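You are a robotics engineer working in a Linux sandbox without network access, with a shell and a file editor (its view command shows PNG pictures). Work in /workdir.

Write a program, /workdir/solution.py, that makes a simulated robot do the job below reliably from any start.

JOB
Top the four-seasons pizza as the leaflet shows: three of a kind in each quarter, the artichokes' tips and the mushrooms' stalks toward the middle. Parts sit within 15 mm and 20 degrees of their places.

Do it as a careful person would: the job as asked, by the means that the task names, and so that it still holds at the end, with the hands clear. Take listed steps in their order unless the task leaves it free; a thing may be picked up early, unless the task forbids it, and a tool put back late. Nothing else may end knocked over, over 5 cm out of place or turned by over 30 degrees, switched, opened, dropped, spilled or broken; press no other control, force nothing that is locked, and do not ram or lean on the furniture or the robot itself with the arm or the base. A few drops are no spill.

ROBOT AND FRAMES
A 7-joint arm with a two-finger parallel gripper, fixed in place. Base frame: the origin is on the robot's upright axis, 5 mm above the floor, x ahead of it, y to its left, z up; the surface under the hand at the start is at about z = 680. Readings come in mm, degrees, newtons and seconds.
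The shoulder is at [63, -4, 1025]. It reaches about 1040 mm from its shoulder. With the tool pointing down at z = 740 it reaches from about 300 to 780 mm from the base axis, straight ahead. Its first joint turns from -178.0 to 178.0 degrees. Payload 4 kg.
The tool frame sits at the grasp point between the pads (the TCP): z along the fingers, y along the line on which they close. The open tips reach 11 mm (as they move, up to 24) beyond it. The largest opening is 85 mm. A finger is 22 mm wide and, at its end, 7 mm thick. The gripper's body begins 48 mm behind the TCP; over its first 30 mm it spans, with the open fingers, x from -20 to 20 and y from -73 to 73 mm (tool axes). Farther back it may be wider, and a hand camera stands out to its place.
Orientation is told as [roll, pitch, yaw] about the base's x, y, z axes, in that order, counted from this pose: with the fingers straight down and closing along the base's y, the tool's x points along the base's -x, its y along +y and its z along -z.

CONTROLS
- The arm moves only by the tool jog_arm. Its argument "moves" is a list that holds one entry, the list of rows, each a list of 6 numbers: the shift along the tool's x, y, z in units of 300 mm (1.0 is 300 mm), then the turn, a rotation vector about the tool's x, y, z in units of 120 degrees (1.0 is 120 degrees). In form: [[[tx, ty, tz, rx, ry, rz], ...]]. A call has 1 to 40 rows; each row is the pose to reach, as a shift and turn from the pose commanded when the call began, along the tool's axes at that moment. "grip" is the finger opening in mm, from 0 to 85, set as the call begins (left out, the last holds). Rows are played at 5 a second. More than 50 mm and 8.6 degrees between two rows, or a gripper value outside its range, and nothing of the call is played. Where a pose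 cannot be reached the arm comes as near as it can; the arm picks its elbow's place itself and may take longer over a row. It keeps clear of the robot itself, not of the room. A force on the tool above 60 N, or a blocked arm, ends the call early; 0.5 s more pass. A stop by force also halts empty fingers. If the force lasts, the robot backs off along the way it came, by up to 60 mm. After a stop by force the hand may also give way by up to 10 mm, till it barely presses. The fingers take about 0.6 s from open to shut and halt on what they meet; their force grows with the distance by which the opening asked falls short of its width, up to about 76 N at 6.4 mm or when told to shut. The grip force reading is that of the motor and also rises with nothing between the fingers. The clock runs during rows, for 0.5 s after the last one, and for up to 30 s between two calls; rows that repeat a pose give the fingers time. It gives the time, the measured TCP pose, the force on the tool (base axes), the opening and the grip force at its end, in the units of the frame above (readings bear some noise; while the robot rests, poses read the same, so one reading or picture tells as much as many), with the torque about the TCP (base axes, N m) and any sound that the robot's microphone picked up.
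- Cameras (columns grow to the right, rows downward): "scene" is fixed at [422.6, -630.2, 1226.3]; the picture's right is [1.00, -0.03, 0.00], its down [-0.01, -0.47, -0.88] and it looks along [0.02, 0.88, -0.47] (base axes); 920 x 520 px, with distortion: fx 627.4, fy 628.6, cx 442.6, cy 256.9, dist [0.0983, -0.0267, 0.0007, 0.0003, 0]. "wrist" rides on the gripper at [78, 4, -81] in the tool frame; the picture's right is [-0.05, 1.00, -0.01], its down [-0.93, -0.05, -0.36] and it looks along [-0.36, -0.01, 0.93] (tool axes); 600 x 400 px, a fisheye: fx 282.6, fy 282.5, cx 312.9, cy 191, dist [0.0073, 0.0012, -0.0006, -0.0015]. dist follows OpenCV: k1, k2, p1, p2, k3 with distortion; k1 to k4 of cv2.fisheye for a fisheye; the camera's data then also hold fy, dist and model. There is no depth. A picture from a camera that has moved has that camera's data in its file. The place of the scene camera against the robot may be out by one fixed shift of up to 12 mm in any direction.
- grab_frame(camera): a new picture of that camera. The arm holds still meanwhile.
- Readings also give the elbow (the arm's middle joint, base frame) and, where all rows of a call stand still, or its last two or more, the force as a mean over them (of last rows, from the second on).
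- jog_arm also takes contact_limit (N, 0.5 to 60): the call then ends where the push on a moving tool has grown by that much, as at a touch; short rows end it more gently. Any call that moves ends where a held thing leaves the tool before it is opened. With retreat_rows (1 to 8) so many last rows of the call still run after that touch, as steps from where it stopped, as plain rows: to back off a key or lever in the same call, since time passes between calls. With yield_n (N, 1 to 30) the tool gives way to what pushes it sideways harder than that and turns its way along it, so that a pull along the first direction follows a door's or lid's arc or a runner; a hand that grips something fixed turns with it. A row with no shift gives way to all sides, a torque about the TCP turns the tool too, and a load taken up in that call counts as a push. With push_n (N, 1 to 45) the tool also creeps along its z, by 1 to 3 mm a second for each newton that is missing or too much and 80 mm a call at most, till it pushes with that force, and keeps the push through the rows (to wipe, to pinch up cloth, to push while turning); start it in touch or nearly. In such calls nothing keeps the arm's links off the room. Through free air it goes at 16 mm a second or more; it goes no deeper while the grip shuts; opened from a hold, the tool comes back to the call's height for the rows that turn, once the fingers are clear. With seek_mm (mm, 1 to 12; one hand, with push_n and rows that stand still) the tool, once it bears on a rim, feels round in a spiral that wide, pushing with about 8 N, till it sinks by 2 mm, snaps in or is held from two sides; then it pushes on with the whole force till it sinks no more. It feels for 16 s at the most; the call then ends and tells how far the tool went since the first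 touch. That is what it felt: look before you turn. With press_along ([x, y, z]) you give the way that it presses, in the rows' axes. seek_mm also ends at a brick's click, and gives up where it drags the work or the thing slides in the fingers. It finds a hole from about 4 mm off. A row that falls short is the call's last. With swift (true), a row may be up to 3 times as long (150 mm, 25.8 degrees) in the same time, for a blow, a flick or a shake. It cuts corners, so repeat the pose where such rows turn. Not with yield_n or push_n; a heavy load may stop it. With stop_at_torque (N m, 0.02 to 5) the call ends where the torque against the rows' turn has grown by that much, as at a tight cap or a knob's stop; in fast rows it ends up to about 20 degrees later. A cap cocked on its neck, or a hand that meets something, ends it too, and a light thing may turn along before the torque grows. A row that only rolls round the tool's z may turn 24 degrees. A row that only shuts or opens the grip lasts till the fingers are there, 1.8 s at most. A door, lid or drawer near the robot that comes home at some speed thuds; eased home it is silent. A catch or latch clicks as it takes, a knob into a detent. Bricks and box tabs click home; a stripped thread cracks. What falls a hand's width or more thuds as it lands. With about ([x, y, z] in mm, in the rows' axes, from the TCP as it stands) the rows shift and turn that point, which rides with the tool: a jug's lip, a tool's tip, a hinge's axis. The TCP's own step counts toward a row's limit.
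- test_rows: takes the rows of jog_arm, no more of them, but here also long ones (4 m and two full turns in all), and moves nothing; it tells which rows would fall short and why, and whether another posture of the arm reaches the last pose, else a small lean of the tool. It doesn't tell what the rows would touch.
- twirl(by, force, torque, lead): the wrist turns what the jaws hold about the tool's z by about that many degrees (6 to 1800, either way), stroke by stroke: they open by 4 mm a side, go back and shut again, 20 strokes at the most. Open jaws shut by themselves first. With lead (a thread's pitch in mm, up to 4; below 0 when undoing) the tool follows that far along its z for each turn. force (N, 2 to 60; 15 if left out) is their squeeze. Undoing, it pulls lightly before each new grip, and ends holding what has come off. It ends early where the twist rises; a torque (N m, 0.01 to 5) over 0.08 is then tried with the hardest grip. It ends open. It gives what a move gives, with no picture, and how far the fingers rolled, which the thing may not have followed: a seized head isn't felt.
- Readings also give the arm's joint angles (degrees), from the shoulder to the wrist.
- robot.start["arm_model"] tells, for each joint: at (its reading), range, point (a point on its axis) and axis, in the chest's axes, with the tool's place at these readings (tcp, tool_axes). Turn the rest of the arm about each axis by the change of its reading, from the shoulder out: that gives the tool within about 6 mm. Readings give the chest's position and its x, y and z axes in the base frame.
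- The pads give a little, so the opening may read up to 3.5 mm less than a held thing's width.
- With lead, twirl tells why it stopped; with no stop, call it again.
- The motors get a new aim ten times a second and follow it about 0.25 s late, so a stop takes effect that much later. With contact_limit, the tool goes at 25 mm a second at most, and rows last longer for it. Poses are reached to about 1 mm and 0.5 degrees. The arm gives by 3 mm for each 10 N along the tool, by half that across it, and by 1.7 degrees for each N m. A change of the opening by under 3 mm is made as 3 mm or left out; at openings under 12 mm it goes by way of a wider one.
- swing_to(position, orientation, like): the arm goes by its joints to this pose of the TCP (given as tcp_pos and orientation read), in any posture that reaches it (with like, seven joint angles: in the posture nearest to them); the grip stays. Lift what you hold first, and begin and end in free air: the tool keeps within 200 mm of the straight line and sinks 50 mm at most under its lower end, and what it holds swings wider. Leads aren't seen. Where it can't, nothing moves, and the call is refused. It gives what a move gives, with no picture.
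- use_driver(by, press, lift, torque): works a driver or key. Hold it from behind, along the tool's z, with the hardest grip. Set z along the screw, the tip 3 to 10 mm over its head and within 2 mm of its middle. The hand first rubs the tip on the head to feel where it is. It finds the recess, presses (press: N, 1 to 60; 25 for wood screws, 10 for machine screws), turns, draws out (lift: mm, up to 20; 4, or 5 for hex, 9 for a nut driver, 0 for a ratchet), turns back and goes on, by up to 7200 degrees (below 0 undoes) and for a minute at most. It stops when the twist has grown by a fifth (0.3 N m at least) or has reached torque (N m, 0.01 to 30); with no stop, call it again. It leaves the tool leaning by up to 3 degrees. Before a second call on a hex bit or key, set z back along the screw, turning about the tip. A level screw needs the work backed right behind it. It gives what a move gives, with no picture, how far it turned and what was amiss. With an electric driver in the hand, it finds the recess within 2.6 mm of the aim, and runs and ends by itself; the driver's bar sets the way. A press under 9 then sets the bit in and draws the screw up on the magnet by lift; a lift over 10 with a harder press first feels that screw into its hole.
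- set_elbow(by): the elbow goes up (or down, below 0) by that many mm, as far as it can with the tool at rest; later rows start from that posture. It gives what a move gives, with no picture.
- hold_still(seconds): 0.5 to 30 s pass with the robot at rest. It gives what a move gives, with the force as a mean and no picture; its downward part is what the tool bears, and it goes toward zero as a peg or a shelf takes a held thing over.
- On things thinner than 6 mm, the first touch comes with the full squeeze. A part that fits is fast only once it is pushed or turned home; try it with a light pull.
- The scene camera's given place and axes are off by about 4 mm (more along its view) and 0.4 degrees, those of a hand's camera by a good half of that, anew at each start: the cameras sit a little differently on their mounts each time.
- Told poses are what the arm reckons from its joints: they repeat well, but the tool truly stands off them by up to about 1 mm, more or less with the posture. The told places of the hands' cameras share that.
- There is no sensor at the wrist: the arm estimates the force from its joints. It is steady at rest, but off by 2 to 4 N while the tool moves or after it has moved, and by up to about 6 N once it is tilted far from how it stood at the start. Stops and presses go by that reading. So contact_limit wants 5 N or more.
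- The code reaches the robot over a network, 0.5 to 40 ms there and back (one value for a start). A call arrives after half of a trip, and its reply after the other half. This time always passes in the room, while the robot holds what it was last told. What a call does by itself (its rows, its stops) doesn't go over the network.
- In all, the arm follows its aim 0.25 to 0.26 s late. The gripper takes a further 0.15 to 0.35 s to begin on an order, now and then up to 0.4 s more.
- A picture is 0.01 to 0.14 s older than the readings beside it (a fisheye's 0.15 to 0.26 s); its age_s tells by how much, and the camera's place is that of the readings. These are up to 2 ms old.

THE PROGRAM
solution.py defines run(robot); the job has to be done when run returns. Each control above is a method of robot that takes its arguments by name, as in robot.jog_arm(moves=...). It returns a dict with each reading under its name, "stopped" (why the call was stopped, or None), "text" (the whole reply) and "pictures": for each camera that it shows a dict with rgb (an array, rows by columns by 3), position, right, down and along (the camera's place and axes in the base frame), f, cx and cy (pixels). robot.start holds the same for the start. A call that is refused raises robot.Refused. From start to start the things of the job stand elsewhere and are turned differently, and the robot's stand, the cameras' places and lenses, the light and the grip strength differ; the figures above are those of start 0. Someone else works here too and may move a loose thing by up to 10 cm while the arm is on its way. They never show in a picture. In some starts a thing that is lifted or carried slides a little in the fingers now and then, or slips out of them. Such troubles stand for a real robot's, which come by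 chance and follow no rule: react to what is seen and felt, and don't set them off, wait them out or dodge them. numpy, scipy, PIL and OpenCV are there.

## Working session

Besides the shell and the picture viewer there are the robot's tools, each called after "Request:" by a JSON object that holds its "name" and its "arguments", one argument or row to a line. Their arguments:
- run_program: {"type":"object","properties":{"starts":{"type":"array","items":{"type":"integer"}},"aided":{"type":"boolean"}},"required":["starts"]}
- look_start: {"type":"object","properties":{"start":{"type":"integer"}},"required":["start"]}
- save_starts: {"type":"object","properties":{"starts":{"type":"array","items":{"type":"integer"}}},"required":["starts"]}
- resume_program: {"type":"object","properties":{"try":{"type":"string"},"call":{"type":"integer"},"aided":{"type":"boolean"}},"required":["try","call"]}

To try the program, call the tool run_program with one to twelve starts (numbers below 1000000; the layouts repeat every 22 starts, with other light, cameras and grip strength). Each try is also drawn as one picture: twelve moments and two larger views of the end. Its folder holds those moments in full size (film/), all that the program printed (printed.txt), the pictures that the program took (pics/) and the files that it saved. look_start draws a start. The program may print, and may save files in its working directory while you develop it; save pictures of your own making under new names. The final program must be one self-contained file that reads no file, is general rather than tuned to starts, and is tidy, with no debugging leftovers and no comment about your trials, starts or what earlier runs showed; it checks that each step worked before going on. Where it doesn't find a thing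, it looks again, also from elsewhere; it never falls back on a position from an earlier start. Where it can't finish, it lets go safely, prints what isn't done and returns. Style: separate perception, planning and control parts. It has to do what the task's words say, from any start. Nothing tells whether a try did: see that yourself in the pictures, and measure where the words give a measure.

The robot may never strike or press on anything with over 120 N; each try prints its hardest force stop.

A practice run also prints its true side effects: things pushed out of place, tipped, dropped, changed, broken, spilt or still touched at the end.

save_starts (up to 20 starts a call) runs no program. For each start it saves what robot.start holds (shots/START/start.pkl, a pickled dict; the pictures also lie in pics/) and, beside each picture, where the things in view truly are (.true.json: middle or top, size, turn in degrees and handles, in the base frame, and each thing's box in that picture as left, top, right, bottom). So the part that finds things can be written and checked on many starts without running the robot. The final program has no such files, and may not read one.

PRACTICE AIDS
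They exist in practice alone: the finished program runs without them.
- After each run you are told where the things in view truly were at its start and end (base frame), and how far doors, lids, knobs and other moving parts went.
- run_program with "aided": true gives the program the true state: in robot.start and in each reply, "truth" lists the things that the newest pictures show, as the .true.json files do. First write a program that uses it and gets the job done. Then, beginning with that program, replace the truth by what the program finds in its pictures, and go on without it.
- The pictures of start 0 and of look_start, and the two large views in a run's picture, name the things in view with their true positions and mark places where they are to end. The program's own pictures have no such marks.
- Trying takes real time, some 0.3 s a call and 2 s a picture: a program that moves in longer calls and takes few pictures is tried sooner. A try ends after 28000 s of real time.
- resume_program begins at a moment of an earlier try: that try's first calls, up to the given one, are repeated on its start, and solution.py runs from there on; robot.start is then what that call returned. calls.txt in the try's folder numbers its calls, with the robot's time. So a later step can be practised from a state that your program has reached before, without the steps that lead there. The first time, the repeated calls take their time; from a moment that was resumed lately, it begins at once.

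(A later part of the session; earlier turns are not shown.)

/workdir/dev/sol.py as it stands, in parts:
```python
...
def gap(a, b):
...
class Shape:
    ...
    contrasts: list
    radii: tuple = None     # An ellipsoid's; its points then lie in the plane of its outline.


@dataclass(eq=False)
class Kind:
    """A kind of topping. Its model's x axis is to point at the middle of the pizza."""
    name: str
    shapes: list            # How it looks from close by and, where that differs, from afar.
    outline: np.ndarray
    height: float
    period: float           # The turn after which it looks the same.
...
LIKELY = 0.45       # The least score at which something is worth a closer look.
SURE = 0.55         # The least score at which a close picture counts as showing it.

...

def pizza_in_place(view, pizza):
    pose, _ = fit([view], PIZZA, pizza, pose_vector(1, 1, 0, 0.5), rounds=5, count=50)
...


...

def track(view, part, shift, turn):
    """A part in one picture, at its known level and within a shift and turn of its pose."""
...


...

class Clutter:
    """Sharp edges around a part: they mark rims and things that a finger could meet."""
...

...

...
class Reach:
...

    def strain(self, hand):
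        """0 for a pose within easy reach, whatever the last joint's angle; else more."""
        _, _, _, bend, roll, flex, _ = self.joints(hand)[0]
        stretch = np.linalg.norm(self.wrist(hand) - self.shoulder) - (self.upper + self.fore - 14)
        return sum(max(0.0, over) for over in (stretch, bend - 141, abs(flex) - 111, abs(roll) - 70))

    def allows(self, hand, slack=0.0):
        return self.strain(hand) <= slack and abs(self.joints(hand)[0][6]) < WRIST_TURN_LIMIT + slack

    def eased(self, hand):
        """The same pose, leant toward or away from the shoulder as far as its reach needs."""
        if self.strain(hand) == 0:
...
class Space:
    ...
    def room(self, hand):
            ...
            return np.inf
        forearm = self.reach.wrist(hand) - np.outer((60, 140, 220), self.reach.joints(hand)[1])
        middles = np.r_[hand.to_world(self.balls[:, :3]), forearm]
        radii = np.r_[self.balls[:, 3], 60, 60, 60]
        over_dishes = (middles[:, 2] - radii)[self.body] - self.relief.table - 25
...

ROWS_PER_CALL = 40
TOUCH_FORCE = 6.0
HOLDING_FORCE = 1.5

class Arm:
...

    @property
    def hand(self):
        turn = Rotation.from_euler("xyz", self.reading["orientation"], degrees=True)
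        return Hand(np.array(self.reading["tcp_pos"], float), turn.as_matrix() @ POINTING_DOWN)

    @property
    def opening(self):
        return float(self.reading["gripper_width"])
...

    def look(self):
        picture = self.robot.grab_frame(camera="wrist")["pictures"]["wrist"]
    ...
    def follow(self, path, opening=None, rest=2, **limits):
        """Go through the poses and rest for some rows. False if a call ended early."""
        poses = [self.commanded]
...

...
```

```bash
cd /workdir && cat > dev/ed.py <<'E'
def sub(f,a,b):
    import glob
    p=glob.glob(f'/workdir/dev/src/{f}*')[0];s=open(p).read()
    assert s.count(a)==1,(f,a[:60],s.count(a));open(p,'w').write(s.replace(a,b))
def between(f,a,b,new):
    import glob
    p=glob.glob(f'/workdir/dev/src/{f}*')[0];s=open(p).read()
    i=s.index(a);j=s.index(b,i+1) if b else len(s);open(p,'w').write(s[:i]+new+s[j:])
E
cd dev && python3 - <<'E'
from ed import *
sub('10','''plane of its outline.

''','''plane of its outline.

    def squashed(self, direction, share):
        """The shape pressed to a share of its width in a direction."""
        press = np.eye(3) - (1 - share) * np.outer(direction, direction)
        edges = np.c_[self.edges[:, :3] @ press, self.edges[:, 3:6] @ press, self.edges[:, 6]]
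        return Shape(edges, [(channel, high @ press, low @ press)
                             for channel, high, low in self.contrasts])

''')
sub('20','SURE = 0.55         # The least score at which a close picture counts as showing it.','SURE = 0.55         # The least score at which a pizza, real or drawn, counts as seen.')
between('40','def track(','class Clutter','''def track(view, part, shift, turn, shape=None):
    """A part in one picture, at its known level and within a shift and turn of its pose."""
    shape = shape or part.kind.shapes[0]
    turns = np.arange(-min(turn, part.kind.period / 2), min(turn + 1, part.kind.period / 2), 15)
    spots = plane_grid(part.pose[:3], shift, 1.5).reshape(-1, 3)
    poses = np.c_[spots, np.tile(part.pose[YAW:], (len(spots), 1))]
    leaders = []
    for trials in (poses + pose_vector(yaw=yaw) for yaw in turns):
        ratings = score([view], shape, trials)
        leaders.append((trials[ratings.argmax()], ratings.max()))
    leaders.sort(key=lambda found: -found[1])
    fits = [fit([view], shape, pose, pose_vector(0.7, 0.7, 0, 8), rounds=6, count=60)
            for pose, _ in leaders[:3]]
    return Part(part.kind, *max(fits, key=lambda found: found[1]))


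def refine(views, part):
    """A part's pose from several pictures; it leans only if that fits much better."""
    shape = part.kind.shapes[0]
    level = Part(part.kind, *fit(views, shape, part.pose, pose_vector(0.5, 0.5, 1, 4)))
    if shape.radii:
        return level
    rise = np.radians(10) * part.kind.height
    leaning = Part(part.kind, *fit(views, shape, level.pose, [
        pose_vector(x=0.7), pose_vector(y=0.7), pose_vector(z=1.5), pose_vector(yaw=4),
        pose_vector(y=rise, lean=(10, 0)), pose_vector(x=-rise, lean=(0, 10))], rounds=12))
    better = leaning.score > level.score + 0.05 and np.hypot(*leaning.pose[LEAN_X:]) > 8
    return leaning if better else level


def measure_part(views, part):
    """A part near where it was last seen, from close pictures taken side by side."""
    upright = Part(part.kind, np.r_[part.pose[:LEAN_X], 0, 0], 0.0)
    spots = [track(view, upright, 12, 180) for view in views]
    top = 0.8 * part.kind.height * UP
    pose = max(spots, key=lambda spot: spot.score).pose.copy()
    pose[:3] = nearest_to_rays([view.position for view in views],
                               [spot.pose[:3] + top for spot in spots]) - top
    return refine(views, Part(part.kind, pose, 0.0))


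def pose_in_hand(view, part):
    """A held part in one picture, squashed as it is between the fingers."""
    shape, closing = part.kind.shapes[0], view.hand.axes[:, 1]
    if not shape.radii:
        width = np.ptp(to_world(part.pose, part.kind.footprint) @ closing)
        shape = shape.squashed(closing @ turned(part.pose[YAW], part.pose[LEAN_X:]),
                               min(1.0, (view.opening - 0.5) / width))
    return track(view, part, 9, 30, shape)


''')
between('30','def pizza_in_place',None,'''def follow_pizza(views, pizza):
    """The pose of a pizza of known level and size that may have been shifted or turned."""
    spot, _ = spot_pizza(views[0])
    sight = spot[:3] - views[0].position
    moved = pizza.copy()
    moved[:3] = spot[:3] + sight * (pizza[Z] - spot[Z]) / sight[Z]
    moved[YAW] += wrap(spot[YAW] - pizza[YAW], 90)
    return max((fit(views, PIZZA, pose, pose_vector(2, 2, 0, 1)) for pose in (pizza, moved)),
               key=lambda found: found[1])


def pizza_in_place(view, pizza):
    pose, _ = fit([view], PIZZA, pizza, pose_vector(1, 1, 0, 0.5), rounds=5, count=50)
    return (match(view, PIZZA, pose[None])[0, 0] > 0.35 and gap(pose, pizza) < 4
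            and abs(pose[YAW] - pizza[YAW]) < 2.5)


''')
between('50','    def strain(','    def allows','''    def strain(self, hand):
        """0 for a pose within easy reach, whatever the last joint's angle; else more.

        The wrist stays bent one way, since it can flip over where it is straight.
        """
        _, _, _, bend, roll, flex, _ = self.joints(hand)[0]
        stretch = np.linalg.norm(self.wrist(hand) - self.shoulder) - (self.upper + self.fore - 14)
        return sum(max(0.0, over)
                   for over in (stretch, bend - 141, flex - 111, 16 - flex, abs(roll) - 66))

''')
sub('55','''(60, 140, 220), self.reach.joints(hand)[1])
        middles = np.r_[hand.to_world(self.balls[:, :3]), forearm]
        radii = np.r_[self.balls[:, 3], 60, 60, 60]''','''np.linspace(60, self.reach.fore, 5),
                                                    self.reach.joints(hand)[1])
        middles = np.r_[hand.to_world(self.balls[:, :3]), forearm]
        radii = np.r_[self.balls[:, 3], np.full(len(forearm), 60)]''')
sub('70','''ROWS_PER_CALL = 40
TOUCH_FORCE = 6.0
HOLDING_FORCE = 1.5''','''ROWS_PER_CALL = 28
TOUCH_FORCE = 6.0
HOLDING_FORCE = 1.2''')
sub('70','''    def look(self):''','''    @property
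    def tangled(self):
        """Whether the elbow has sunk aside or the wrist has flipped over."""
        _, _, swivel, _, roll, flex, _ = self.joints
        return abs(swivel) > 75 or abs(roll) > 110 or flex < 0

    def look(self):''')
sub('70','''        limits.pop("grip", None)
''','''        limits.pop("grip", None)
        if path and not limits and abs(self.joints[2]) > 35:
            self.raise_elbow()
''')
sub('70','''    def swing(self''','''    def raise_elbow(self):
        with contextlib.suppress(self.robot.Refused):
            self._arrived(self.robot.set_elbow(by=300), self.commanded)

    def swing(self''')
sub('70','False if a call ended early.','False if the hand falls short.')
between('70','        astray = (',None,'''        arrived = (not reading["stopped"] and np.linalg.norm(self.hand.point - goal.point) < 6
                   and np.linalg.norm(turn_between(self.hand, goal)) < 3)
        self.commanded = goal if arrived else self.hand
        return arrived


''')
E
grep -n "STOP" ../runs/009_start*/log.txt | cut -c1-330 | head -20; sed -n '/t796/,/t812/p' ../runs/009_start8/log.txt | cut -c1-260
```

```text
../runs/009_start0/log.txt:65:    t137/188 at [515.4, 292.2, 722.2] y-48 l0 off 3.9 0.2 w22.5/24.3 g16.7 F[-0.2, 0.9, 3.8] j[37, 54, 8, 86, -10, 40, 107] STOP stopped in row 7: the force on the tool changed by as much as was asked; the commanded pose now lies on the row's line, as far along as the tool got 
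../runs/009_start0/log.txt:79:    t156/209 at [448.1, 690.1, 716.7] y-172 l26 off 0.5 0.2 w22.3/22.4 g0.0 F[-2.0, -0.7, 1.4] j[77, 84, 47, 26, -26, 62, -58] STOP stopped in row 4: the held thing left the tool; the commanded pose is now the measured one 
../runs/009_start0/log.txt:125:    t217/280 at [564.3, 289.9, 725.6] y-19 l18 off 5.4 0.0 w22.4/24.3 g11.3 F[-1.6, 0.6, 2.5] j[21, 66, -5, 56, -7, 70, 140] STOP stopped in row 8: the force on the tool changed by as much as was asked; the commanded pose now lies on the row's line, as far along as the tool got 
../runs/009_start0/log.txt:142:    t242/307 at [557.9, 291.7, 720.9] y158 l0 off 2.9 0.2 w22.0/24.3 g13.4 F[-0.6, -1.3, 3.9] j[50, 62, 40, 79, -44, 54, -22] STOP stopped in row 8: the force on the tool changed by as much as was asked; the commanded pose now lies on the row's line, as far along as the tool got 
../runs/009_start0/log.txt:293:    t458/556 at [416.7, 349.2, 722.4] y-21 l0 off 0.9 0.0 w25.0/25.0 g6.4 F[-2.7, 0.9, 5.1] j[41, 50, -3, 95, 5, 33, 111] STOP stopped in row 9: the force on the tool changed by as much as was asked; the commanded pose now lies on the row's line, as far along as the tool got 
../runs/009_start8/log.txt:114:    t213/280 at [564.9, 347.8, 729.0] y-133 l11 off 4.1 0.1 w23.6/25.5 g7.6 F[-0.6, -1.3, 1.4] j[50, 57, 31, 84, -47, 40, 48] STOP stopped in row 7: the force on the tool changed by as much as was asked; the commanded pose now lies on the row's line, as far along as the tool got 
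../runs/009_start8/log.txt:132:    t238/309 at [596.1, 293.1, 729.0] y-149 l0 off 4.0 0.3 w28.3/30.3 g10.5 F[-0.1, -0.9, 3.6] j[46, 64, 38, 69, -41, 59, 27] STOP stopped in row 9: the force on the tool changed by as much as was asked; the commanded pose now lies on the row's line, as far along as the tool got 
../runs/009_start8/log.txt:150:    t265/338 at [496.6, 332.4, 726.4] y115 l0 off 0.9 0.0 w32.4/31.5 g5.7 F[-0.9, -1.0, 0.5] j[66, 65, 56, 85, -59, 61, -60] STOP stopped in row 8: the force on the tool changed by as much as was asked; the commanded pose now lies on the row's line, as far along as the tool got 
../runs/009_start8/log.txt:434:    t820/1001 at [103.0, 599.0, 714.8] y-168 l0 off 0.7 0.3 w15.6/15.9 g0.0 F[-0.9, 0.3, 2.1] j[57, 94, -94, 70, -84, -93, 64] STOP stopped in row 4: the held thing left the tool; the commanded pose is now the measured one 
../runs/009_start8/log.txt:485:    t894/1083 at [451.6, 304.5, 730.4] y-157 l0 off 8.3 0.3 w23.7/23.7 g0.1 F[-1.8, -0.1, 1.9] j[0, 89, -90, 95, -90, -90, 107] STOP stopped in row 6: the force on the tool changed by as much as was asked; the commanded pose now lies on the row's line, as far along as the tool got 
../runs/009_start8/log.txt:516:    t932/1120 at [452.0, 303.2, 730.0] y-148 l0 off 9.2 0.3 w27.1/26.7 g0.1 F[-0.7, 0.1, 2.0] j[0, 92, -94, 95, -87, -94, 116] STOP stopped in row 7: the force on the tool changed by as much as was asked; the commanded pose now lies on the row's line, as far along as the tool got 
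../runs/009_start8/log.txt:674:    t1155/1462 at [451.9, 303.2, 732.4] y-148 l0 off 11.0 0.6 w23.8/23.7 g0.1 F[-1.2, -0.9, 0.5] j[2, 74, -71, 94, -104, -70, 119] STOP stopped in row 3: the force on the tool changed by as much as was asked; the commanded pose now lies on the row's line, as far along as the tool got 
../runs/009_start8/log.txt:855:    t1354/1661 at [452.5, 302.7, 736.5] y-162 l0 off 19.4 0.2 w32.2/32.7 g0.2 F[-0.1, -0.4, 1.1] j[0, 90, -92, 94, -89, -92, 102] STOP stopped in row 4: the force on the tool changed by as much as was asked; the commanded pose now lies on the row's line, as far along as the tool got 
../runs/009_start8/log.txt:881:    t1384/1686 at [452.5, 303.4, 736.8] y-162 l0 off 17.2 0.1 w31.7/32.7 g0.2 F[-0.8, -0.9, 2.2] j[0, 90, -92, 94, -89, -92, 102] STOP stopped in row 5: the force on the tool changed by as much as was asked; the commanded pose now lies on the row's line, as far along as the tool got 
    t796/977 at [53.7, 550.4, 781.3] y-77 l0 off 1.2 0.3 w31.7/32.1 g0.1 F[-0.5, -1.4, 0.7] j[68, 56, -41, 82, -138, -56, 162]  
    t797/979 at [131.9, 567.9, 781.6] y-77 l0 off 1.1 0.3 w31.7/32.1 g0.1 F[-1.1, -1.3, 0.3] j[60, 60, -45, 77, -134, -61, 169]  
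  measure_part[256] 0.2s oliv [102.1, 598.3, 686.6, 10.6] [0.89, 1.01, 0.0, 0.0] s0.87 err [-0.9, 0.3] z0.6 yaw-1 tilt0
  plan_transfer[256] 0.1s [90.0, 0.0, 31.8, 0.0, 4.4]
    t800/982 at [125.5, 575.0, 775.4] y-56 l0 off 46.1 66.7 w31.8/32.1 g0.1 F[-2.2, -0.7, 0.0] j[53, 88, -95, 74, -90, -96, 175]  
  track[257] 0.0s oliv [102.5, 598.5, 686.6, 11.3] [0.89, 1.01, 0.0, 0.0] s0.86 err [-0.5, 0.5] z0.6 yaw-1 tilt0
    t800/983 at [125.5, 575.0, 775.6] y-56 l0 off 68.8 67.4 w31.8/32.1 g0.0 F[-2.2, -0.7, 0.1] j[53, 88, -95, 74, -90, -96, 175]  
  track[258] 0.0s oliv [102.3, 598.4, 686.6, 11.8] [0.89, 1.01, 0.0, 0.0] s0.86 err [-0.7, 0.4] z0.6 yaw-0 tilt0
    t802/985 at [125.5, 575.0, 775.6] y-56 l0 off 0.0 0.0 w22.0/21.9 g0.1 F[-2.3, -0.7, 0.2] j[53, 88, -95, 74, -90, -96, 175]  
    t804/986 at [125.5, 575.0, 775.6] y-56 l0 off 0.0 0.0 w19.0/19.2 g0.0 F[-2.3, -0.7, 0.1] j[53, 88, -95, 74, -90, -96, 175]  
    t805/987 at [125.5, 575.0, 775.6] y-56 l0 off 0.0 0.0 w31.8/32.1 g0.0 F[-2.3, -0.7, 0.1] j[53, 88, -95, 74, -90, -96, 175]  
PRINT olive: the fingers closed on nothing
    t807/988 at [125.4, 574.7, 807.1] y-56 l0 off 0.6 0.1 w31.8/32.1 g0.1 F[-2.9, -0.1, -0.6] j[54, 88, -102, 73, -88, -102, 175]  
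    t808/989 at [77.3, 534.5, 782.9] y-54 l0 off 0.2 0.2 w31.8/32.1 g0.1 F[-0.1, -0.7, 0.5] j[54, 88, -97, 85, -91, -97, 166]  
    t810/991 at [119.1, 565.2, 783.2] y-54 l0 off 28.2 0.2 w31.8/32.1 g0.1 F[-0.7, 0.3, 0.0] j[53, 89, -99, 77, -88, -99, 175]  
  measure_part[260] 0.2s oliv [101.7, 598.5, 686.7, 12.1] [0.88, 1.13, 0.0, 0.0] s0.87 err [-1.3, 0.5] z0.7 yaw0 tilt0
  plan_transfer[260] 0.1s [270.0, 0.0, 31.5, 0.0, 2.5]
    t815/995 at [101.5, 598.3, 743.2] y-168 l0 off 0.3 0.2 w31.5/32.1 g0.0 F[-1.2, 0.1, 1.5] j[58, 92, -96, 70, -85, -95, 64]  
  track[261] 0.0s oliv [103.3, 598.6, 686.7, 11.8] [0.88, 1.13, 0.0, 0.0] s0.79 err [0.3, 0.6] z0.7 yaw-0 tilt0
    t818/998 at [103.0, 598.7, 715.7] y-168 l0 off 0.6 0.3 w31.5/32.1 g0.0 F[-1.4, 0.2, 1.5] j[57, 94, -95, 70, -84, -93, 64]  
  track[262] 0.0s oliv [103.9, 598.9, 686.7, 17.5] [0.88, 1.13, 0.0, 0.0] s0.71 err [0.9, 0.9] z0.7 yaw6 tilt0
    t820/1001 at [103.0, 599.0, 714.8] y-168 l0 off 0.7 0.3 w15.6/15.9 g0.0 F[-0.9, 0.3, 2.1] j[57, 94, -94, 70, -84, -93, 64] STOP stopped in row 4: the held thing left the tool; the commanded pose is now the measured one 
    t821/1003 at [103.0, 599.0, 714.8] y-168 l0 off 0.0 0.0 w12.6/13.2 g1.2 F[-0.9, 0.2, 1.9] j[57, 94, -94, 70, -84, -93, 64]  
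    t823/1004 at [103.0, 599.0, 714.9] y-168 l0 off 0.1 0.0 w31.5/32.1 g0.1 F[-0.8, 0.2, 2.0] j[57, 94, -94, 70, -84, -93, 64]  
PRINT olive: the fingers closed on nothing
    t824/1005 at [102.8, 599.3, 746.8] y-168 l0 off 0.4 0.0 w31.5/32.1 g0.0 F[-0.4, -1.7, -0.7] j[58, 91, -95, 69, -86, -94, 64]  
    t826/1006 at [56.1, 648.2, 783.2] y-168 l0 off 0.2 0.3 w31.5/32.1 g0.1 F[-0.4, -0.9, 0.3] j[68, 87, -96, 54, -88, -96, 69]  
    t828/1008 at [72.8, 569.7, 783.0] y-168 l0 off 0.3 0.1 w31.5/32.1 g0.0 F[-1.7, 0.1, -0.2] j[58, 88, -97, 77, -89, -98, 56]  
  measure_part[264] 0.2s oliv [102.0, 598.7, 682.7, 14.7] [0.84, 1.11, 0.0, 0.0] s0.73 err [-1.0, -0.3] z-3.3 yaw3 tilt0
  plan_transfer[264] 0.1s [90.0, 0.0, 30.8, 0.0, 1.5]
    t833/1012 at [91.3, 587.4, 767.3] y-54 l0 off 32.1 68.8 w30.8/32.1 g0.1 F[-0.6, -1.1, 0.2] j[58, 89, -97, 72, -88, -97, 175]  
  track[265] 0.0s oliv [103.3, 598.0, 682.7, 8.9] [0.84, 1.11, 0.0, 0.0] s0.76 err [0.3, -1.0] z-3.3 yaw-3 tilt0
    t833/1013 at [91.2, 587.4, 767.3] y-54 l0 off 58.3 63.1 w30.8/32.1 g0.0 F[-0.6, -1.1, 0.2] j[58, 89, -97, 72, -88, -97, 175]  
  track[266] 0.0s oliv [103.3, 598.1, 682.7, 8.3] [0.84, 1.11, 0.0, 0.0] s0.76 err [0.3, -0.9] z-3.3 yaw-4 tilt0
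    t835/1015 at [91.2, 587.4, 767.3] y-54 l0 off 0.0 0.0 w20.2/20.1 g0.0 F[-0.6, -1.2, 0.3] j[58, 89, -97, 72, -88, -97, 175]  
    t837/1016 at [91.2, 587.4, 767.3] y-54 l0 off 0.0 0.0 w17.2/17.1 g0.0 F[-0.5, -1.2, 0.3] j[58, 89, -97, 72, -88, -97, 175]  
    t838/1020 at [91.2, 587.4, 767.3] y-54 l0 off 0.0 0.0 w30.8/31.2 g0.0 F[-0.5, -1.2, 0.3] j[58, 89, -97, 72, -88, -97, 175]  
PRINT olive: the fingers closed on nothing
    t841/1021 at [90.2, 587.4, 799.4] y-54 l0 off 1.0 0.0 w30.8/31.2 g0.1 F[-0.7, -0.1, -0.2] j[58, 87, -98, 71, -89, -99, 175]  
    t843/1023 at [76.7, 535.1, 779.4] y-55 l0 off 0.3 0.4 w30.8/31.2 g0.0 F[-0.3, 0.2, 0.9] j[54, 89, -98, 85, -89, -98, 164]  
    t844/1024 at [126.9, 570.2, 778.6] y-55 l0 off 18.5 0.4 w30.8/31.2 g0.1 F[-1.3, -2.1, 0.4] j[53, 89, -99, 76, -88, -98, 175]  
  measure_part[268] 0.2s oliv [102.6, 598.7, 685.2, 10.5] [0.77, 1.03, 0.0, 0.0] s0.78 err [-0.4, -0.3] z-0.8 yaw-2 tilt0
  plan_transfer[268] 0.1s [270.0, 0.0, 29.4, 0.0, 0.8]
    t849/1028 at [102.1, 598.8, 742.5] y-170 l0 off 0.8 0.3 w29.4/31.2 g0.0 F[0.1, 0.1, 0.9] j[58, 92, -97, 69, -85, -96, 62]  
  track[269] 0.0s oliv [102.3, 599.1, 685.2, 8.7] [0.77, 1.03, 0.0, 0.0] s0.73 err [-0.7, 0.1] z-0.8 yaw-3 tilt0
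    t852/1031 at [102.0, 599.4, 714.4] y-171 l0 off 0.7 0.1 w29.4/31.2 g0.1 F[-1.1, -1.0, 1.7] j[58, 95, -96, 69, -82, -94, 61]  
  track[270] 0.0s oliv [101.6, 598.8, 685.2, 14.1] [0.77, 1.03, 0.0, 0.0] s0.67 err [-1.4, -0.2] z-0.8 yaw2 tilt0
    t854/1034 at [102.0, 599.4, 714.6] y-171 l0 off 0.9 0.1 w13.5/13.5 g0.8 F[-1.0, -0.9, 2.0] j[58, 95, -96, 69, -82, -94, 61]  
    t856/1036 at [102.3, 598.6, 714.3] y-171 l0 off 0.7 0.1 w10.5/12.9 g9.7 F[-2.2, -1.1, 1.0] j[58, 95, -96, 70, -83, -94, 61]  
    t862/1043 at [303.2, 597.3, 759.3] y-83 l0 off 422.0 9.7 w10.5/12.9 g9.8 F[0.2, 1.5, 0.9] j[45, 90, -97, 56, -85, -95, 175]  
    t865/1046 at [466.6, 305.7, 756.8] y-92 l0 off 104.1 2.6 w10.5/12.9 g8.9 F[-2.2, 0.0, 0.0] j[1, 93, -99, 92, -86, -99, 175]  
  pose_in_hand[271] 0.1s oliv [466.7, 305.1, 727.7, 91.4] [0.77, 1.03, 0.2, -0.01] s0.60 err [-0.3, -0.9] z-0.3 yaw2 tilt0
  pizza_in_place[271] 0.0s True
    t866/1050 at [470.4, 293.9, 756.8] y-93 l1 off 96.3 0.6 w10.5/12.9 g9.2 F[-1.1, -0.4, 0.2] j[-1, 88, -93, 93, -91, -93, 175]  
    t868/1052 at [470.3, 293.9, 756.8] y-93 l1 off 0.1 0.0 w20.9/20.7 g0.0 F[-1.2, -0.3, 0.3] j[-1, 88, -93, 93, -91, -93, 175]  
    t870/1053 at [470.5, 293.4, 788.7] y-93 l1 off 0.5 0.0 w20.9/20.7 g0.0 F[0.8, 0.8, 1.1] j[0, 88, -99, 92, -91, -99, 175]  
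  track[272] 0.1s oliv [477.7, 296.7, 698.0, 133.5] [0.77, 1.03, 0.18, -0.51] s0.52 err [26.7, -5.3] z4.0 yaw-70 tilt83
    t872/1055 at [411.9, 258.8, 794.3] y-93 l0 off 1.0 0.1 w20.9/20.7 g0.1 F[-1.7, -0.5, 0.9] j[-4, 88, -101, 105, -94, -100, 165]  
    t873/1056 at [467.9, 256.7, 794.7] y-93 l0 off 23.3 0.2 w20.9/20.7 g0.1 F[-1.7, 0.0, 0.7] j[-3, 94, -107, 96, -88, -107, 175]  
  measure_part[274] 0.2s oliv [468.7, 289.4, 697.1, 9.5] [0.75, 0.92, 0.0, 0.0] s0.21 err [17.7, -12.6] z3.1 yaw-13 tilt83
    t875/1059 at [392.6, 230.0, 876.4] y-89 l0 off 0.7 0.3 w20.9/20.7 g0.2 F[0.1, -1.5, 1.1] j[-7, 77, -106, 107, -106, -101, 167]  
    t877/1060 at [455.7, 231.4, 876.1] y-89 l0 off 46.8 0.3 w20.9/20.7 g0.2 F[-1.3, -0.2, 0.2] j[-3, 89, -117, 97, -94, -117, 175]  
    t878/1062 at [459.0, 241.1, 877.1] y-90 l0 off 108.9 1.0 w20.9/20.7 g0.0 F[-1.2, -1.6, 0.5] j[-2, 88, -116, 95, -94, -116, 175]  
    t880/1064 at [390.6, 340.6, 877.0] y-89 l0 off 0.7 0.1 w20.9/20.7 g0.0 F[0.0, 0.1, -1.4] j[7, 77, -102, 93, -103, -101, 166]  
  find_parts[278] 5.1s oliv [531.8, 254.0, 696.9, 116.9] [0.92, 0.95, 0.0, 0.0] s0.80 err [-0.2, -0.0] z-1.1 yaw2 tilt0; oliv [450.9, 302.8, 694.5, 31.0] [0.92, 0.95, 0.0, 0.0] s0.80 err [-0.1, 0.8] z0.5 yaw8 tilt83; oliv [573.3, 238.5, 697.4, 134.5] [0.92, 0.
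PRINT olive: it wasn't where it had been seen
    t887/1074 at [388.0, 274.0, 790.6] y-97 l0 off 0.9 0.1 w20.9/20.7 g0.0 F[1.0, -0.7, 1.3] j[-1, 85, -97, 107, -96, -95, 155]  
    t889/1076 at [468.3, 263.6, 790.8] y-97 l0 off 0.3 0.1 w20.9/20.7 g0.0 F[0.3, -1.3, 2.1] j[-4, 86, -97, 95, -94, -96, 171]  
  measure_part[280] 0.3s oliv [451.0, 303.0, 693.7, 33.0] [0.91, 1.13, 0.0, 0.0] s0.76 err [0.0, 1.0] z-0.3 yaw10 tilt83
  plan_transfer[280] 0.1s [270.0, 0.0, 23.7, 0.0, 63.4]
    t892/1079 at [450.6, 303.6, 750.4] y-147 l0 off 0.8 0.3 w23.7/23.7 g0.0 F[1.0, -1.0, 1.8] j[0, 88, -91, 95, -91, -91, 117]  
  track[281] 0.0s oliv [452.0, 303.6, 693.7, 23.5] [0.91, 1.13, 0.0, 0.0] s0.71 err [1.0, 1.6] z-0.3 yaw1 tilt83
    t894/1083 at [451.6, 304.5, 730.4] y-157 l0 off 8.3 0.3 w23.7/23.7 g0.1 F[-1.8, -0.1, 1.9] j[0, 89, -90, 95, -90, -90, 107] STOP stopped in row 6: the force on the tool changed by as much as was asked; the commanded pose now lies on the row's line, as far 
    t895/1085 at [452.2, 303.6, 731.7] y-157 l0 off 1.1 0.0 w23.7/23.7 g0.1 F[-2.5, -1.1, 2.7] j[0, 89, -90, 95, -90, -90, 108]  
PRINT olive: a finger met something beside it
    t897/1087 at [451.9, 303.4, 763.7] y-156 l0 off 1.2 0.1 w23.7/23.7 g0.0 F[-1.5, -1.8, -0.9] j[0, 86, -91, 94, -93, -91, 108]  
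    t899/1088 at [395.8, 341.4, 790.0] y-156 l0 off 0.8 0.2 w23.7/23.7 g0.0 F[-1.7, 0.3, 0.2] j[6, 83, -93, 97, -96, -92, 99]  
    t900/1090 at [427.6, 267.4, 789.9] y-157 l0 off 1.4 0.2 w23.7/23.7 g0.1 F[-1.1, 0.3, 0.2] j[-4, 84, -95, 102, -96, -93, 104]  
  measure_part[283] 0.2s oliv [451.4, 303.8, 695.6, 21.4] [0.9, 1.06, 0.0, 0.0] s0.73 err [0.4, 1.8] z1.6 yaw-2 tilt83
  plan_transfer[283] 0.1s [180.0, 0.0, 39.1, 180.0, 60.4]
    t905/1094 at [451.6, 303.1, 751.5] y111 l0 off 0.8 0.3 w39.1/39.6 g0.0 F[-0.3, -1.2, 0.8] j[0, 84, -87, 94, -95, -86, 16]  
  track[284] 0.0s oliv [451.0, 302.4, 695.6, 14.7] [0.9, 1.06, 0.0, 0.0] s0.42 err [0.0, 0.4] z1.6 yaw-8 tilt83
PRINT olive: it wasn't between the fingers
    t907/1096 at [451.9, 303.3, 783.4] y111 l0 off 0.8 0.3 w39.1/39.6 g0.1 F[-1.8, -0.4, -1.0] j[0, 81, -89, 94, -98, -89, 17]  
    t908/1097 at [492.6, 358.1, 791.3] y111 l0 off 1.3 0.2 w39.1/39.6 g0.0 F[-1.1, -0.3, 0.1] j[7, 81, -89, 78, -98, -90, 25]  
    t910/1099 at [418.1, 328.7, 791.7] y111 l0 off 1.3 0.3 w39.1/39.6 g0.1 F[-2.3, -1.9, 0.6] j[4, 80, -90, 95, -99, -89, 11]  
  measure_part[286] 0.2s oliv [451.7, 303.0, 693.5, 33.4] [0.9, 1.12, 0.0, 0.0] s0.64 err [0.7, 1.0] z-0.5 yaw10 tilt83
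  plan_transfer[286] 0.1s [0.0, 0.0, 34.1, 180.0, 75.1]
    t916/1104 at [446.9, 306.5, 763.6] y-88 l0 off 15.1 31.7 w34.1/33.6 g0.0 F[0.3, -0.8, -0.9] j[1, 90, -96, 94, -90, -96, 175]  
  track[287] 0.0s oliv [450.5, 303.4, 693.5, 32.4] [0.9, 1.12, 0.0, 0.0] s0.74 err [-0.5, 1.4] z-0.5 yaw9 tilt83
    t916/1105 at [446.8, 306.4, 763.5] y-88 l0 off 42.1 30.8 w34.1/33.6 g0.0 F[0.2, -0.8, -0.9] j[1, 90, -96, 94, -90, -96, 175]  
< truncated lines 106-422 >
...75]  
    t1294/1590 at [390.8, 346.2, 1016.3] y-80 l10 off 379.4 19.7 w33.8/34.8 g0.0 F[-1.1, -0.3, 0.5] j[10, 77, -128, 86, -101, -117, 175]  
    t1296/1592 at [391.4, 344.8, 1016.6] y-80 l10 off 340.6 21.5 w33.8/34.8 g0.1 F[-1.1, -1.5, 0.4] j[9, 77, -128, 86, -101, -117, 175]  
    t1297/1593 at [392.7, 344.4, 1016.5] y-80 l10 off 304.9 22.7 w33.8/34.8 g0.0 F[-1.2, -1.5, 1.1] j[9, 77, -128, 86, -101, -117, 175]  
    t1298/1594 at [394.0, 343.5, 1016.4] y-80 l10 off 268.1 23.9 w33.8/34.8 g0.0 F[-0.9, -1.9, 1.3] j[9, 77, -128, 87, -101, -117, 175]  
    t1299/1595 at [394.0, 343.6, 1016.5] y-80 l10 off 238.9 26.0 w33.8/34.8 g0.1 F[-0.9, -1.9, 1.2] j[9, 77, -128, 87, -101, -117, 175]  
    t1300/1596 at [395.0, 343.9, 1016.5] y-80 l11 off 210.6 27.6 w33.8/34.8 g0.1 F[-1.4, -1.4, -0.4] j[9, 77, -128, 87, -101, -117, 175]  
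    t1300/1597 at [395.0, 343.9, 1016.5] y-80 l11 off 190.0 29.5 w33.8/34.8 g0.0 F[-1.4, -1.3, -0.3] j[9, 77, -128, 87, -101, -117, 175]  
    t1301/1599 at [395.0, 343.9, 1016.5] y-80 l11 off 181.0 31.5 w33.8/34.8 g0.0 F[-1.4, -1.4, -0.4] j[9, 77, -128, 87, -101, -117, 175]  
    t1302/1600 at [394.1, 345.5, 1016.5] y-80 l11 off 176.7 33.3 w33.8/34.8 g0.0 F[-1.7, -1.8, -0.7] j[9, 77, -128, 87, -101, -117, 175]  
    t1303/1601 at [393.4, 347.5, 1016.8] y-80 l11 off 182.3 35.2 w33.8/34.8 g0.0 F[-0.3, -0.7, -0.3] j[9, 77, -128, 87, -101, -116, 175]  
    t1304/1602 at [392.7, 348.8, 1016.8] y-80 l11 off 190.9 37.0 w33.8/34.8 g0.1 F[-1.1, -0.8, -0.9] j[9, 77, -127, 87, -101, -116, 175]  
    t1304/1603 at [391.7, 351.4, 1017.1] y-79 l11 off 204.6 38.1 w33.8/34.8 g0.0 F[0.2, -2.5, 0.5] j[10, 77, -128, 86, -100, -117, 175]  
    t1305/1604 at [389.6, 353.9, 1017.0] y-79 l11 off 220.1 39.7 w33.8/34.8 g0.0 F[-0.8, -2.1, -1.2] j[10, 77, -128, 86, -100, -117, 175]  
  find_parts[467] 18.0s 
FILL olive [32.0, -80.0]
    t1335/1644 at [396.1, 265.8, 790.5] y-88 l0 off 1.1 0.5 w33.8/34.8 g0.1 F[-0.8, -1.5, 0.3] j[-3, 87, -99, 107, -95, -97, 166]  
    t1336/1645 at [448.6, 267.2, 790.6] y-89 l0 off 26.5 0.0 w33.8/34.8 g0.1 F[-2.2, -0.2, -0.1] j[-1, 95, -108, 99, -87, -108, 175]  
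  measure_part[469] 0.2s oliv [451.8, 302.2, 689.2, 33.1] [0.92, 1.25, 0.0, 0.0] s0.71 err [0.8, 0.2] z-4.8 yaw10 tilt83
  plan_transfer[469] 0.1s [0.0, 0.0, 39.7, 180.0, 124.6]
    t1338/1647 at [448.6, 267.1, 790.8] y-89 l0 off 57.6 31.9 w39.7/39.6 g0.1 F[-2.1, -0.2, 0.0] j[-1, 95, -108, 99, -87, -108, 175]  
  track[470] 0.0s oliv [451.1, 302.8, 689.2, 32.9] [0.92, 1.25, 0.0, 0.0] s0.61 err [0.1, 0.8] z-4.8 yaw10 tilt83
    t1339/1649 at [448.6, 267.1, 790.8] y-89 l0 off 81.8 31.7 w39.7/39.6 g0.1 F[-2.2, -0.2, -0.1] j[-1, 95, -108, 99, -87, -108, 175]  
  track[471] 0.0s oliv [451.2, 302.8, 689.2, 32.1] [0.92, 1.25, 0.0, 0.0] s0.61 err [0.2, 0.8] z-4.8 yaw9 tilt83
    t1341/1651 at [448.6, 267.1, 790.8] y-89 l0 off 0.0 0.1 w22.0/21.6 g0.1 F[-2.2, -0.1, -0.1] j[-1, 95, -108, 99, -87, -108, 175]  
    t1342/1652 at [448.6, 267.1, 790.8] y-89 l0 off 0.0 0.1 w19.0/18.9 g0.0 F[-2.1, -0.1, -0.2] j[-1, 95, -108, 99, -87, -108, 175]  
    t1344/1652 at [448.6, 267.1, 790.8] y-89 l0 off 0.0 0.1 w39.7/39.6 g0.0 F[-2.2, -0.1, -0.1] j[-1, 95, -108, 99, -87, -108, 175]  
PRINT olive: the fingers closed on nothing
    t1346/1653 at [448.7, 266.8, 823.0] y-89 l0 off 0.4 0.1 w39.7/39.6 g0.0 F[-0.4, 0.0, 0.1] j[-2, 89, -107, 97, -93, -106, 175]  
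    t1347/1654 at [396.2, 261.2, 785.1] y-85 l0 off 0.9 0.4 w39.7/39.6 g0.1 F[-0.6, 0.9, 1.5] j[-3, 88, -98, 108, -94, -97, 169]  
    t1349/1656 at [432.9, 263.7, 785.5] y-86 l0 off 43.4 0.3 w39.7/39.6 g0.2 F[-1.1, -0.5, 0.3] j[-1, 97, -110, 102, -86, -111, 175]  
  measure_part[473] 0.2s oliv [451.5, 302.7, 688.6, 38.1] [0.91, 1.39, 0.0, 0.0] s0.69 err [0.5, 0.7] z-5.4 yaw15 tilt83
  plan_transfer[473] 0.1s [270.0, 0.0, 32.2, 0.0, 142.2]
    t1352/1658 at [451.9, 302.7, 744.7] y-142 l0 off 0.6 0.3 w32.2/32.7 g0.1 F[-1.1, -1.1, 1.2] j[0, 89, -92, 94, -90, -92, 123]  
  track[474] 0.0s oliv [451.6, 302.8, 688.6, 17.5] [0.91, 1.39, 0.0, 0.0] s0.72 err [0.6, 0.8] z-5.4 yaw-6 tilt83
    t1354/1661 at [452.5, 302.7, 736.5] y-162 l0 off 19.4 0.2 w32.2/32.7 g0.2 F[-0.1, -0.4, 1.1] j[0, 90, -92, 94, -89, -92, 102] STOP stopped in row 4: the force on the tool changed by as much as was asked; the commanded pose now lies on the row's line, as fa
    t1355/1662 at [451.5, 302.3, 737.8] y-162 l0 off 1.1 0.1 w32.2/32.7 g0.0 F[-0.2, 0.2, -0.2] j[0, 90, -92, 95, -90, -92, 102]  
PRINT olive: a finger met something beside it
    t1357/1663 at [451.5, 302.9, 770.0] y-162 l0 off 1.0 0.1 w32.2/32.7 g0.0 F[-1.0, 0.9, 1.4] j[0, 87, -94, 94, -93, -94, 102]  
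    t1359/1664 at [398.1, 346.4, 785.4] y-163 l0 off 1.3 0.2 w32.2/32.7 g0.1 F[-0.9, -1.9, 0.6] j[7, 85, -95, 96, -94, -94, 92]  
    t1360/1666 at [422.3, 270.4, 784.9] y-162 l0 off 1.2 0.1 w32.2/32.7 g0.0 F[-1.0, 0.6, 1.0] j[-3, 86, -96, 103, -95, -95, 97]  
  measure_part[476] 0.2s oliv [451.6, 303.7, 691.2, 19.6] [0.89, 1.45, 0.0, 0.0] s0.72 err [0.6, 1.7] z-2.8 yaw-3 tilt83
  plan_transfer[476] 0.1s [180.0, 0.0, 33.8, 180.0, 98.0]
    t1365/1669 at [450.5, 303.6, 747.6] y110 l0 off 1.1 0.2 w33.8/32.7 g0.0 F[-0.6, -0.9, 0.7] j[0, 86, -89, 95, -93, -89, 14]  
  track[477] 0.0s oliv [451.5, 301.5, 691.2, 8.5] [0.89, 1.45, 0.0, 0.0] s0.32 err [0.5, -0.5] z-2.8 yaw-15 tilt83
PRINT olive: it wasn't between the fingers
    t1366/1671 at [450.9, 303.4, 779.3] y110 l0 off 0.8 0.2 w33.8/32.7 g0.1 F[-0.5, 0.1, 0.1] j[0, 83, -91, 94, -96, -91, 15]  
    t1368/1671 at [492.6, 357.6, 788.1] y110 l0 off 1.2 0.2 w33.8/32.7 g0.1 F[-0.7, 1.0, 0.5] j[7, 83, -91, 78, -95, -92, 23]  
    t1370/1673 at [417.6, 329.5, 787.6] y110 l0 off 1.4 0.2 w33.8/32.7 g0.0 F[-0.7, -0.5, 1.7] j[4, 83, -92, 96, -97, -91, 8]  
  measure_part[479] 0.2s oliv [451.7, 302.9, 689.9, 35.7] [0.88, 1.43, 0.0, 0.0] s0.65 err [0.7, 0.9] z-4.1 yaw13 tilt83
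  plan_transfer[479] 0.1s [180.0, 0.0, 33.6, 180.0, 123.4]
    t1372/1676 at [451.1, 302.7, 746.2] y126 l0 off 0.7 0.3 w33.6/32.7 g0.1 F[-1.4, 0.4, 1.8] j[0, 87, -89, 95, -92, -89, 30]  
  track[480] 0.0s oliv [451.5, 303.0, 689.9, 18.8] [0.88, 1.43, 0.0, 0.0] s0.41 err [0.5, 1.0] z-4.1 yaw-4 tilt83
PRINT olive: it wasn't between the fingers
    t1374/1677 at [451.2, 302.3, 778.2] y126 l0 off 0.8 0.3 w33.6/32.7 g0.0 F[-1.2, -0.3, 1.5] j[0, 84, -92, 94, -95, -91, 30]  
    t1376/1678 at [476.3, 365.7, 786.8] y126 l0 off 1.5 0.2 w33.6/32.7 g0.0 F[-0.6, -0.4, 0.2] j[8, 84, -92, 80, -95, -93, 35]  
    t1378/1680 at [411.5, 319.1, 786.0] y126 l0 off 1.3 0.2 w33.6/32.7 g0.1 F[-1.9, -0.6, 1.2] j[3, 83, -92, 98, -96, -92, 23]  
  measure_part[482] 0.2s oliv [451.8, 302.8, 691.1, 38.1] [0.89, 1.37, 0.0, 0.0] s0.64 err [0.8, 0.8] z-2.9 yaw15 tilt83
  plan_transfer[482] 0.1s [270.0, 0.0, 31.7, 0.0, 129.9]
    t1382/1684 at [451.0, 302.0, 747.3] y-142 l0 off 1.2 0.3 w31.7/32.7 g0.0 F[-0.6, 1.2, 2.0] j[0, 89, -93, 95, -90, -93, 122]  
  track[483] 0.0s oliv [452.7, 303.5, 691.1, 17.4] [0.89, 1.37, 0.0, 0.0] s0.72 err [1.7, 1.5] z-2.9 yaw-6 tilt83
    t1384/1686 at [452.5, 303.4, 736.8] y-162 l0 off 17.2 0.1 w31.7/32.7 g0.2 F[-0.8, -0.9, 2.2] j[0, 90, -92, 94, -89, -92, 102] STOP stopped in row 5: the force on the tool changed by as much as was asked; the commanded pose now lies on the row's line, as fa
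    t1385/1688 at [451.8, 303.3, 738.1] y-162 l0 off 0.7 0.1 w31.7/32.7 g0.0 F[0.2, -1.5, 0.7] j[0, 90, -92, 95, -89, -92, 102]  
PRINT olive: a finger met something beside it
    t1387/1689 at [451.8, 303.4, 770.6] y-162 l0 off 0.8 0.1 w31.7/32.7 g0.0 F[-1.9, 0.8, 2.2] j[0, 87, -94, 94, -92, -94, 102]  
    t1388/1690 at [400.0, 348.1, 787.3] y-162 l0 off 0.6 0.1 w31.7/32.7 g0.0 F[-2.3, -1.5, 1.7] j[7, 85, -95, 95, -95, -94, 93]  
    t1390/1692 at [423.2, 271.0, 787.5] y-163 l0 off 1.3 0.1 w31.7/32.7 g0.0 F[-0.5, 1.2, -0.1] j[-3, 85, -96, 102, -95, -95, 97]  
  measure_part[485] 0.2s oliv [451.6, 303.6, 691.3, 20.1] [0.88, 1.45, 0.0, 0.0] s0.72 err [0.6, 1.6] z-2.7 yaw-3 tilt83
  plan_transfer[485] 0.1s [180.0, 0.0, 33.6, 180.0, 96.3]
    t1395/1695 at [450.7, 303.4, 747.2] y110 l0 off 1.0 0.3 w33.6/32.7 g0.0 F[-0.4, 0.5, 1.3] j[0, 86, -89, 95, -92, -89, 14]  
  track[486] 0.0s oliv [454.7, 299.9, 691.3, 2.8] [0.88, 1.45, 0.0, 0.0] s0.34 err [3.7, -2.1] z-2.7 yaw-20 tilt83
PRINT olive: it wasn't between the fingers
    t1396/1697 at [450.5, 303.3, 779.4] y110 l0 off 1.2 0.3 w33.6/32.7 g0.0 F[0.1, 0.5, 1.9] j[0, 83, -91, 94, -95, -91, 14]  
    t1398/1698 at [492.9, 357.2, 787.4] y110 l0 off 1.0 0.3 w33.6/32.7 g0.1 F[-1.4, -0.6, 0.8] j[7, 83, -91, 79, -95, -92, 23]  
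    t1400/1700 at [417.5, 329.8, 788.0] y110 l0 off 1.1 0.3 w33.6/32.7 g0.0 F[-1.1, -1.1, 0.6] j[4, 82, -92, 96, -97, -91, 9]  
  measure_part[488] 0.2s oliv [451.7, 302.7, 690.9, 36.3] [0.88, 1.39, 0.0, 0.0] s0.64 err [0.7, 0.7] z-3.1 yaw13 tilt83
  plan_transfer[488] 0.1s [0.0, 0.0, 38.5, 180.0, 122.4]
    t1406/1704 at [445.0, 307.2, 768.2] y-88 l0 off 22.6 34.0 w38.5/38.7 g0.0 F[-0.6, -0.4, 1.5] j[1, 90, -97, 95, -90, -97, 175]  
  track[489] 0.0s oliv [450.6, 303.8, 690.9, 26.0] [0.88, 1.39, 0.0, 0.0] s0.73 err [-0.4, 1.8] z-3.1 yaw3 tilt83
    t1406/1705 at [445.2, 307.2, 768.4] y-88 l0 off 49.7 23.8 w38.5/38.7 g0.0 F[-0.7, -0.4, 1.5] j[1, 90, -97, 95, -90, -97, 175]  
  track[490] 0.0s oliv [450.9, 303.5, 690.9, 28.5] [0.88, 1.39, 0.0, 0.0] s0.72 err [-0.1, 1.5] z-3.1 yaw6 tilt83
    t1408/1707 at [445.1, 307.2, 768.4] y-88 l0 off 0.1 0.0 w21.3/21.6 g0.2 F[-0.7, -0.4, 1.5] j[1, 90, -97, 95, -90, -97, 175]  
    t1410/1708 at [445.1, 307.2, 768.4] y-88 l0 off 0.1 0.0 w18.3/18.9 g0.1 F[-0.7, -0.4, 1.5] j[1, 90, -97, 95, -90, -97, 175]  
    t1411/1709 at [445.1, 307.2, 768.4] y-88 l0 off 0.1 0.0 w38.5/38.7 g0.1 F[-0.7, -0.4, 1.5] j[1, 90, -97, 95, -90, -97, 175]  
PRINT olive: the fingers closed on nothing
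    t1413/1710 at [445.0, 307.0, 800.6] y-88 l0 off 0.3 0.0 w38.5/38.7 g0.1 F[-1.7, 0.5, 0.2] j[2, 88, -101, 94, -92, -101, 175]  
    t1415/1710 at [393.6, 265.7, 788.2] y-89 l0 off 0.9 0.3 w38.5/38.7 g0.1 F[-1.7, 1.6, 1.0] j[-2, 87, -98, 107, -95, -97, 165]  
    t1416/1712 at [451.4, 266.0, 786.7] y-89 l0 off 22.6 0.8 w38.5/38.7 g0.0 F[-1.9, 1.0, 2.4] j[-3, 91, -102, 98, -90, -103, 175]  
  measure_part[492] 0.3s oliv [450.9, 303.3, 690.6, 32.0] [0.91, 1.36, 0.0, 0.0] s0.71 err [-0.1, 1.3] z-3.4 yaw9 tilt83
  plan_transfer[492] 0.1s [180.0, 0.0, 39.3, 180.0, 113.0]
    t1422/1717 at [450.9, 303.2, 747.2] y122 l0 off 0.4 0.2 w39.3/38.7 g0.0 F[-1.4, -0.7, 1.3] j[0, 89, -92, 94, -91, -92, 26]  
  track[493] 0.0s oliv [451.3, 302.9, 690.6, 9.8] [0.91, 1.36, 0.0, 0.0] s0.42 err [0.3, 0.9] z-3.4 yaw-13 tilt83
PRINT olive: it wasn't between the fingers
    t1424/1719 at [450.5, 303.3, 779.4] y122 l0 off 0.7 0.2 w39.3/38.7 g0.0 F[-0.1, 1.4, -0.1] j[0, 86, -94, 94, -94, -94, 26]  
    t1426/1720 at [480.4, 365.3, 787.2] y122 l0 off 0.4 0.3 w39.3/38.7 g0.0 F[-1.5, -0.4, 1.0] j[9, 85, -94, 79, -93, -95, 32]  
    t1427/1722 at [412.7, 322.5, 787.4] y122 l0 off 0.4 0.2 w39.3/38.7 g0.0 F[-0.3, 0.0, 1.5] j[4, 85, -95, 97, -95, -94, 19]  
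  measure_part[495] 0.2s oliv [451.5, 303.2, 687.4, 31.8] [0.92, 1.46, 0.0, 0.0] s0.65 err [0.5, 1.2] z-6.6 yaw9 tilt83
  plan_transfer[495] 0.1s [180.0, 0.0, 39.5, 180.0, 131.7]
    t1430/1724 at [451.4, 303.5, 743.9] y122 l0 off 0.5 0.3 w39.5/38.7 g0.1 F[-1.5, -0.6, 0.7] j[0, 89, -91, 94, -91, -92, 26]  
  track[496] 0.0s oliv [450.5, 302.9, 687.4, 19.8] [0.92, 1.46, 0.0, 0.0] s0.39 err [-0.5, 0.9] z-6.6 yaw-3 tilt83
PRINT olive: it wasn't between the fingers
    t1431/1726 at [450.9, 303.1, 776.1] y122 l0 off 0.9 0.3 w39.5/38.7 g0.0 F[-1.9, 0.2, -0.1] j[0, 86, -94, 94, -94, -94, 26]  
    t1434/1727 at [564.8, 336.1, 884.3] y117 l0 off 0.7 0.4 w39.5/38.7 g0.1 F[-2.5, -0.5, 1.1] j[8, 77, -97, 61, -97, -102, 46]  
    t1435/1729 at [493.4, 300.1, 884.2] y117 l0 off 0.7 0.4 w39.5/38.7 g0.1 F[-1.6, 0.8, 0.4] j[0, 74, -96, 82, -104, -98, 32]  
  measure_pizza[498] 4.2s [515.51, 292.21, 703.24, 68.73, 0.9, 0.95, 0.0, 0.0]; 0.766811497961464
  track[498] 0.0s oliv [533.3, 255.3, 703.2, 113.6] [0.89, 0.94, 0.13, -0.05] s0.90 err [1.3, 1.3] z5.2 yaw-1 tilt0
  track[498] 0.0s oliv [531.5, 254.6, 703.2, 114.6] [0.89, 0.94, 0.13, -0.05] s0.87 err [-0.5, 0.6] z5.2 yaw-0 tilt0
  track[498] 0.0s oliv [573.7, 240.1, 703.2, 138.1] [0.88, 1.02, 0.32, 0.01] s0.89 err [0.7, 1.1] z5.2 yaw3 tilt0
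  track[498] 0.0s oliv [571.6, 239.1, 703.2, 138.3] [0.88, 1.02, 0.32, 0.01] s0.90 err [-1.4, 0.1] z5.2 yaw3 tilt0
  track[498] 0.1s ham  [475.1, 275.4, 703.2, 25.7] [0.9, 0.92, -0.13, -0.05] s0.41 err [1.1, 0.4] z5.2 yaw2 tilt0
  track[498] 0.1s ham  [474.4, 274.8, 703.2, 21.9] [0.9, 0.92, -0.13, -0.05] s0.48 err [0.4, -0.2] z5.2 yaw-2 tilt0
  track[498] 0.1s ham  [459.7, 235.2, 701.1, 42.7] [0.9, 0.81, 0.0, 0.0] s0.36 err [-0.3, 0.2] z3.1 yaw-2 tilt0
  track[498] 0.1s ham  [459.6, 235.6, 701.1, 47.1] [0.9, 0.81, 0.0, 0.0] s0.43 err [-0.4, 0.6] z3.1 yaw2 tilt0
  track[498] 0.1s mush [499.0, 330.5, 703.2, -65.0] [0.93, 0.89, 0.0, 0.0] s0.76 err [2.0, -0.5] z6.2 yaw-0 tilt1
  track[498] 0.1s mush [497.9, 329.9, 703.2, -65.1] [0.93, 0.89, 0.0, 0.0] s0.76 err [0.9, -1.1] z6.2 yaw-0 tilt1
  track[498] 0.1s mush [458.1, 345.7, 703.2, -41.8] [0.92, 0.97, -0.09, 0.1] s0.75 err [3.1, -0.3] z6.2 yaw0 tilt1
  track[498] 0.1s mush [456.7, 345.1, 703.2, -42.2] [0.92, 0.97, -0.09, 0.1] s0.76 err [1.7, -0.9] z6.2 yaw-0 tilt1
  track[498] 0.1s arti [551.8, 309.2, 703.2, -152.8] [0.96, 0.97, 0.06, 0.12] s0.73 err [1.8, 1.2] z5.2 yaw1 tilt0
  track[498] 0.1s arti [551.2, 308.9, 703.2, -150.5] [0.96, 0.97, 0.06, 0.12] s0.77 err [1.2, 0.9] z5.2 yaw4 tilt0
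  track[498] 0.1s arti [566.6, 349.9, 703.2, -130.3] [0.9, 0.86, -0.11, -0.03] s0.82 err [0.6, 1.9] z5.2 yaw3 tilt0
  track[498] 0.1s arti [566.4, 349.5, 703.2, -131.6] [0.9, 0.86, -0.11, -0.03] s0.79 err [0.4, 1.5] z5.2 yaw1 tilt0
  track[498] 0.1s arti [594.9, 294.2, 703.2, 176.3] [0.93, 0.94, 0.27, -0.07] s0.71 err [1.9, 0.2] z5.2 yaw0 tilt0
  track[498] 0.1s arti [593.7, 293.9, 703.2, 178.1] [0.93, 0.94, 0.27, -0.07] s0.74 err [0.7, -0.1] z5.2 yaw2 tilt0
  track[498] 0.1s mush [514.4, 365.6, 703.2, -90.9] [0.94, 0.89, 0.04, -0.1] s0.74 err [1.4, -0.4] z6.2 yaw-1 tilt1
  track[498] 0.1s mush [513.3, 365.0, 703.2, -90.4] [0.94, 0.89, 0.04, -0.1] s0.75 err [0.3, -1.0] z6.2 yaw-0 tilt1
  track[498] 0.0s oliv [448.7, 304.1, 685.6, 53.5] [0.92, 1.46, 0.0, 0.0] s0.51 err [-2.3, 2.1] z-8.4 yaw31 tilt83
  track[498] 0.0s oliv [450.2, 304.9, 685.6, 30.2] [0.92, 1.46, 0.0, 0.0] s0.53 err [-0.8, 2.9] z-8.4 yaw7 tilt83
    t1442/1739 at [498.1, 291.6, 797.6] y113 l0 off 0.9 0.4 w39.5/38.7 g0.1 F[-1.5, 0.0, 0.3] j[-1, 82, -91, 87, -97, -92, 27]  
    t1444/1740 at [424.9, 260.5, 797.8] y113 l0 off 0.5 0.3 w39.5/38.7 g0.2 F[-1.8, 0.5, 1.7] j[-5, 81, -92, 103, -99, -91, 14]  
  measure_part[500] 0.9s ham  [460.6, 235.1, 703.5, 46.8] [0.89, 0.81, 0.0, 0.0] s0.66 err [0.6, 0.1] z5.5 yaw2 tilt0
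PRINT Not done: these places are empty or off: ham rose, olive.
END 1742
```

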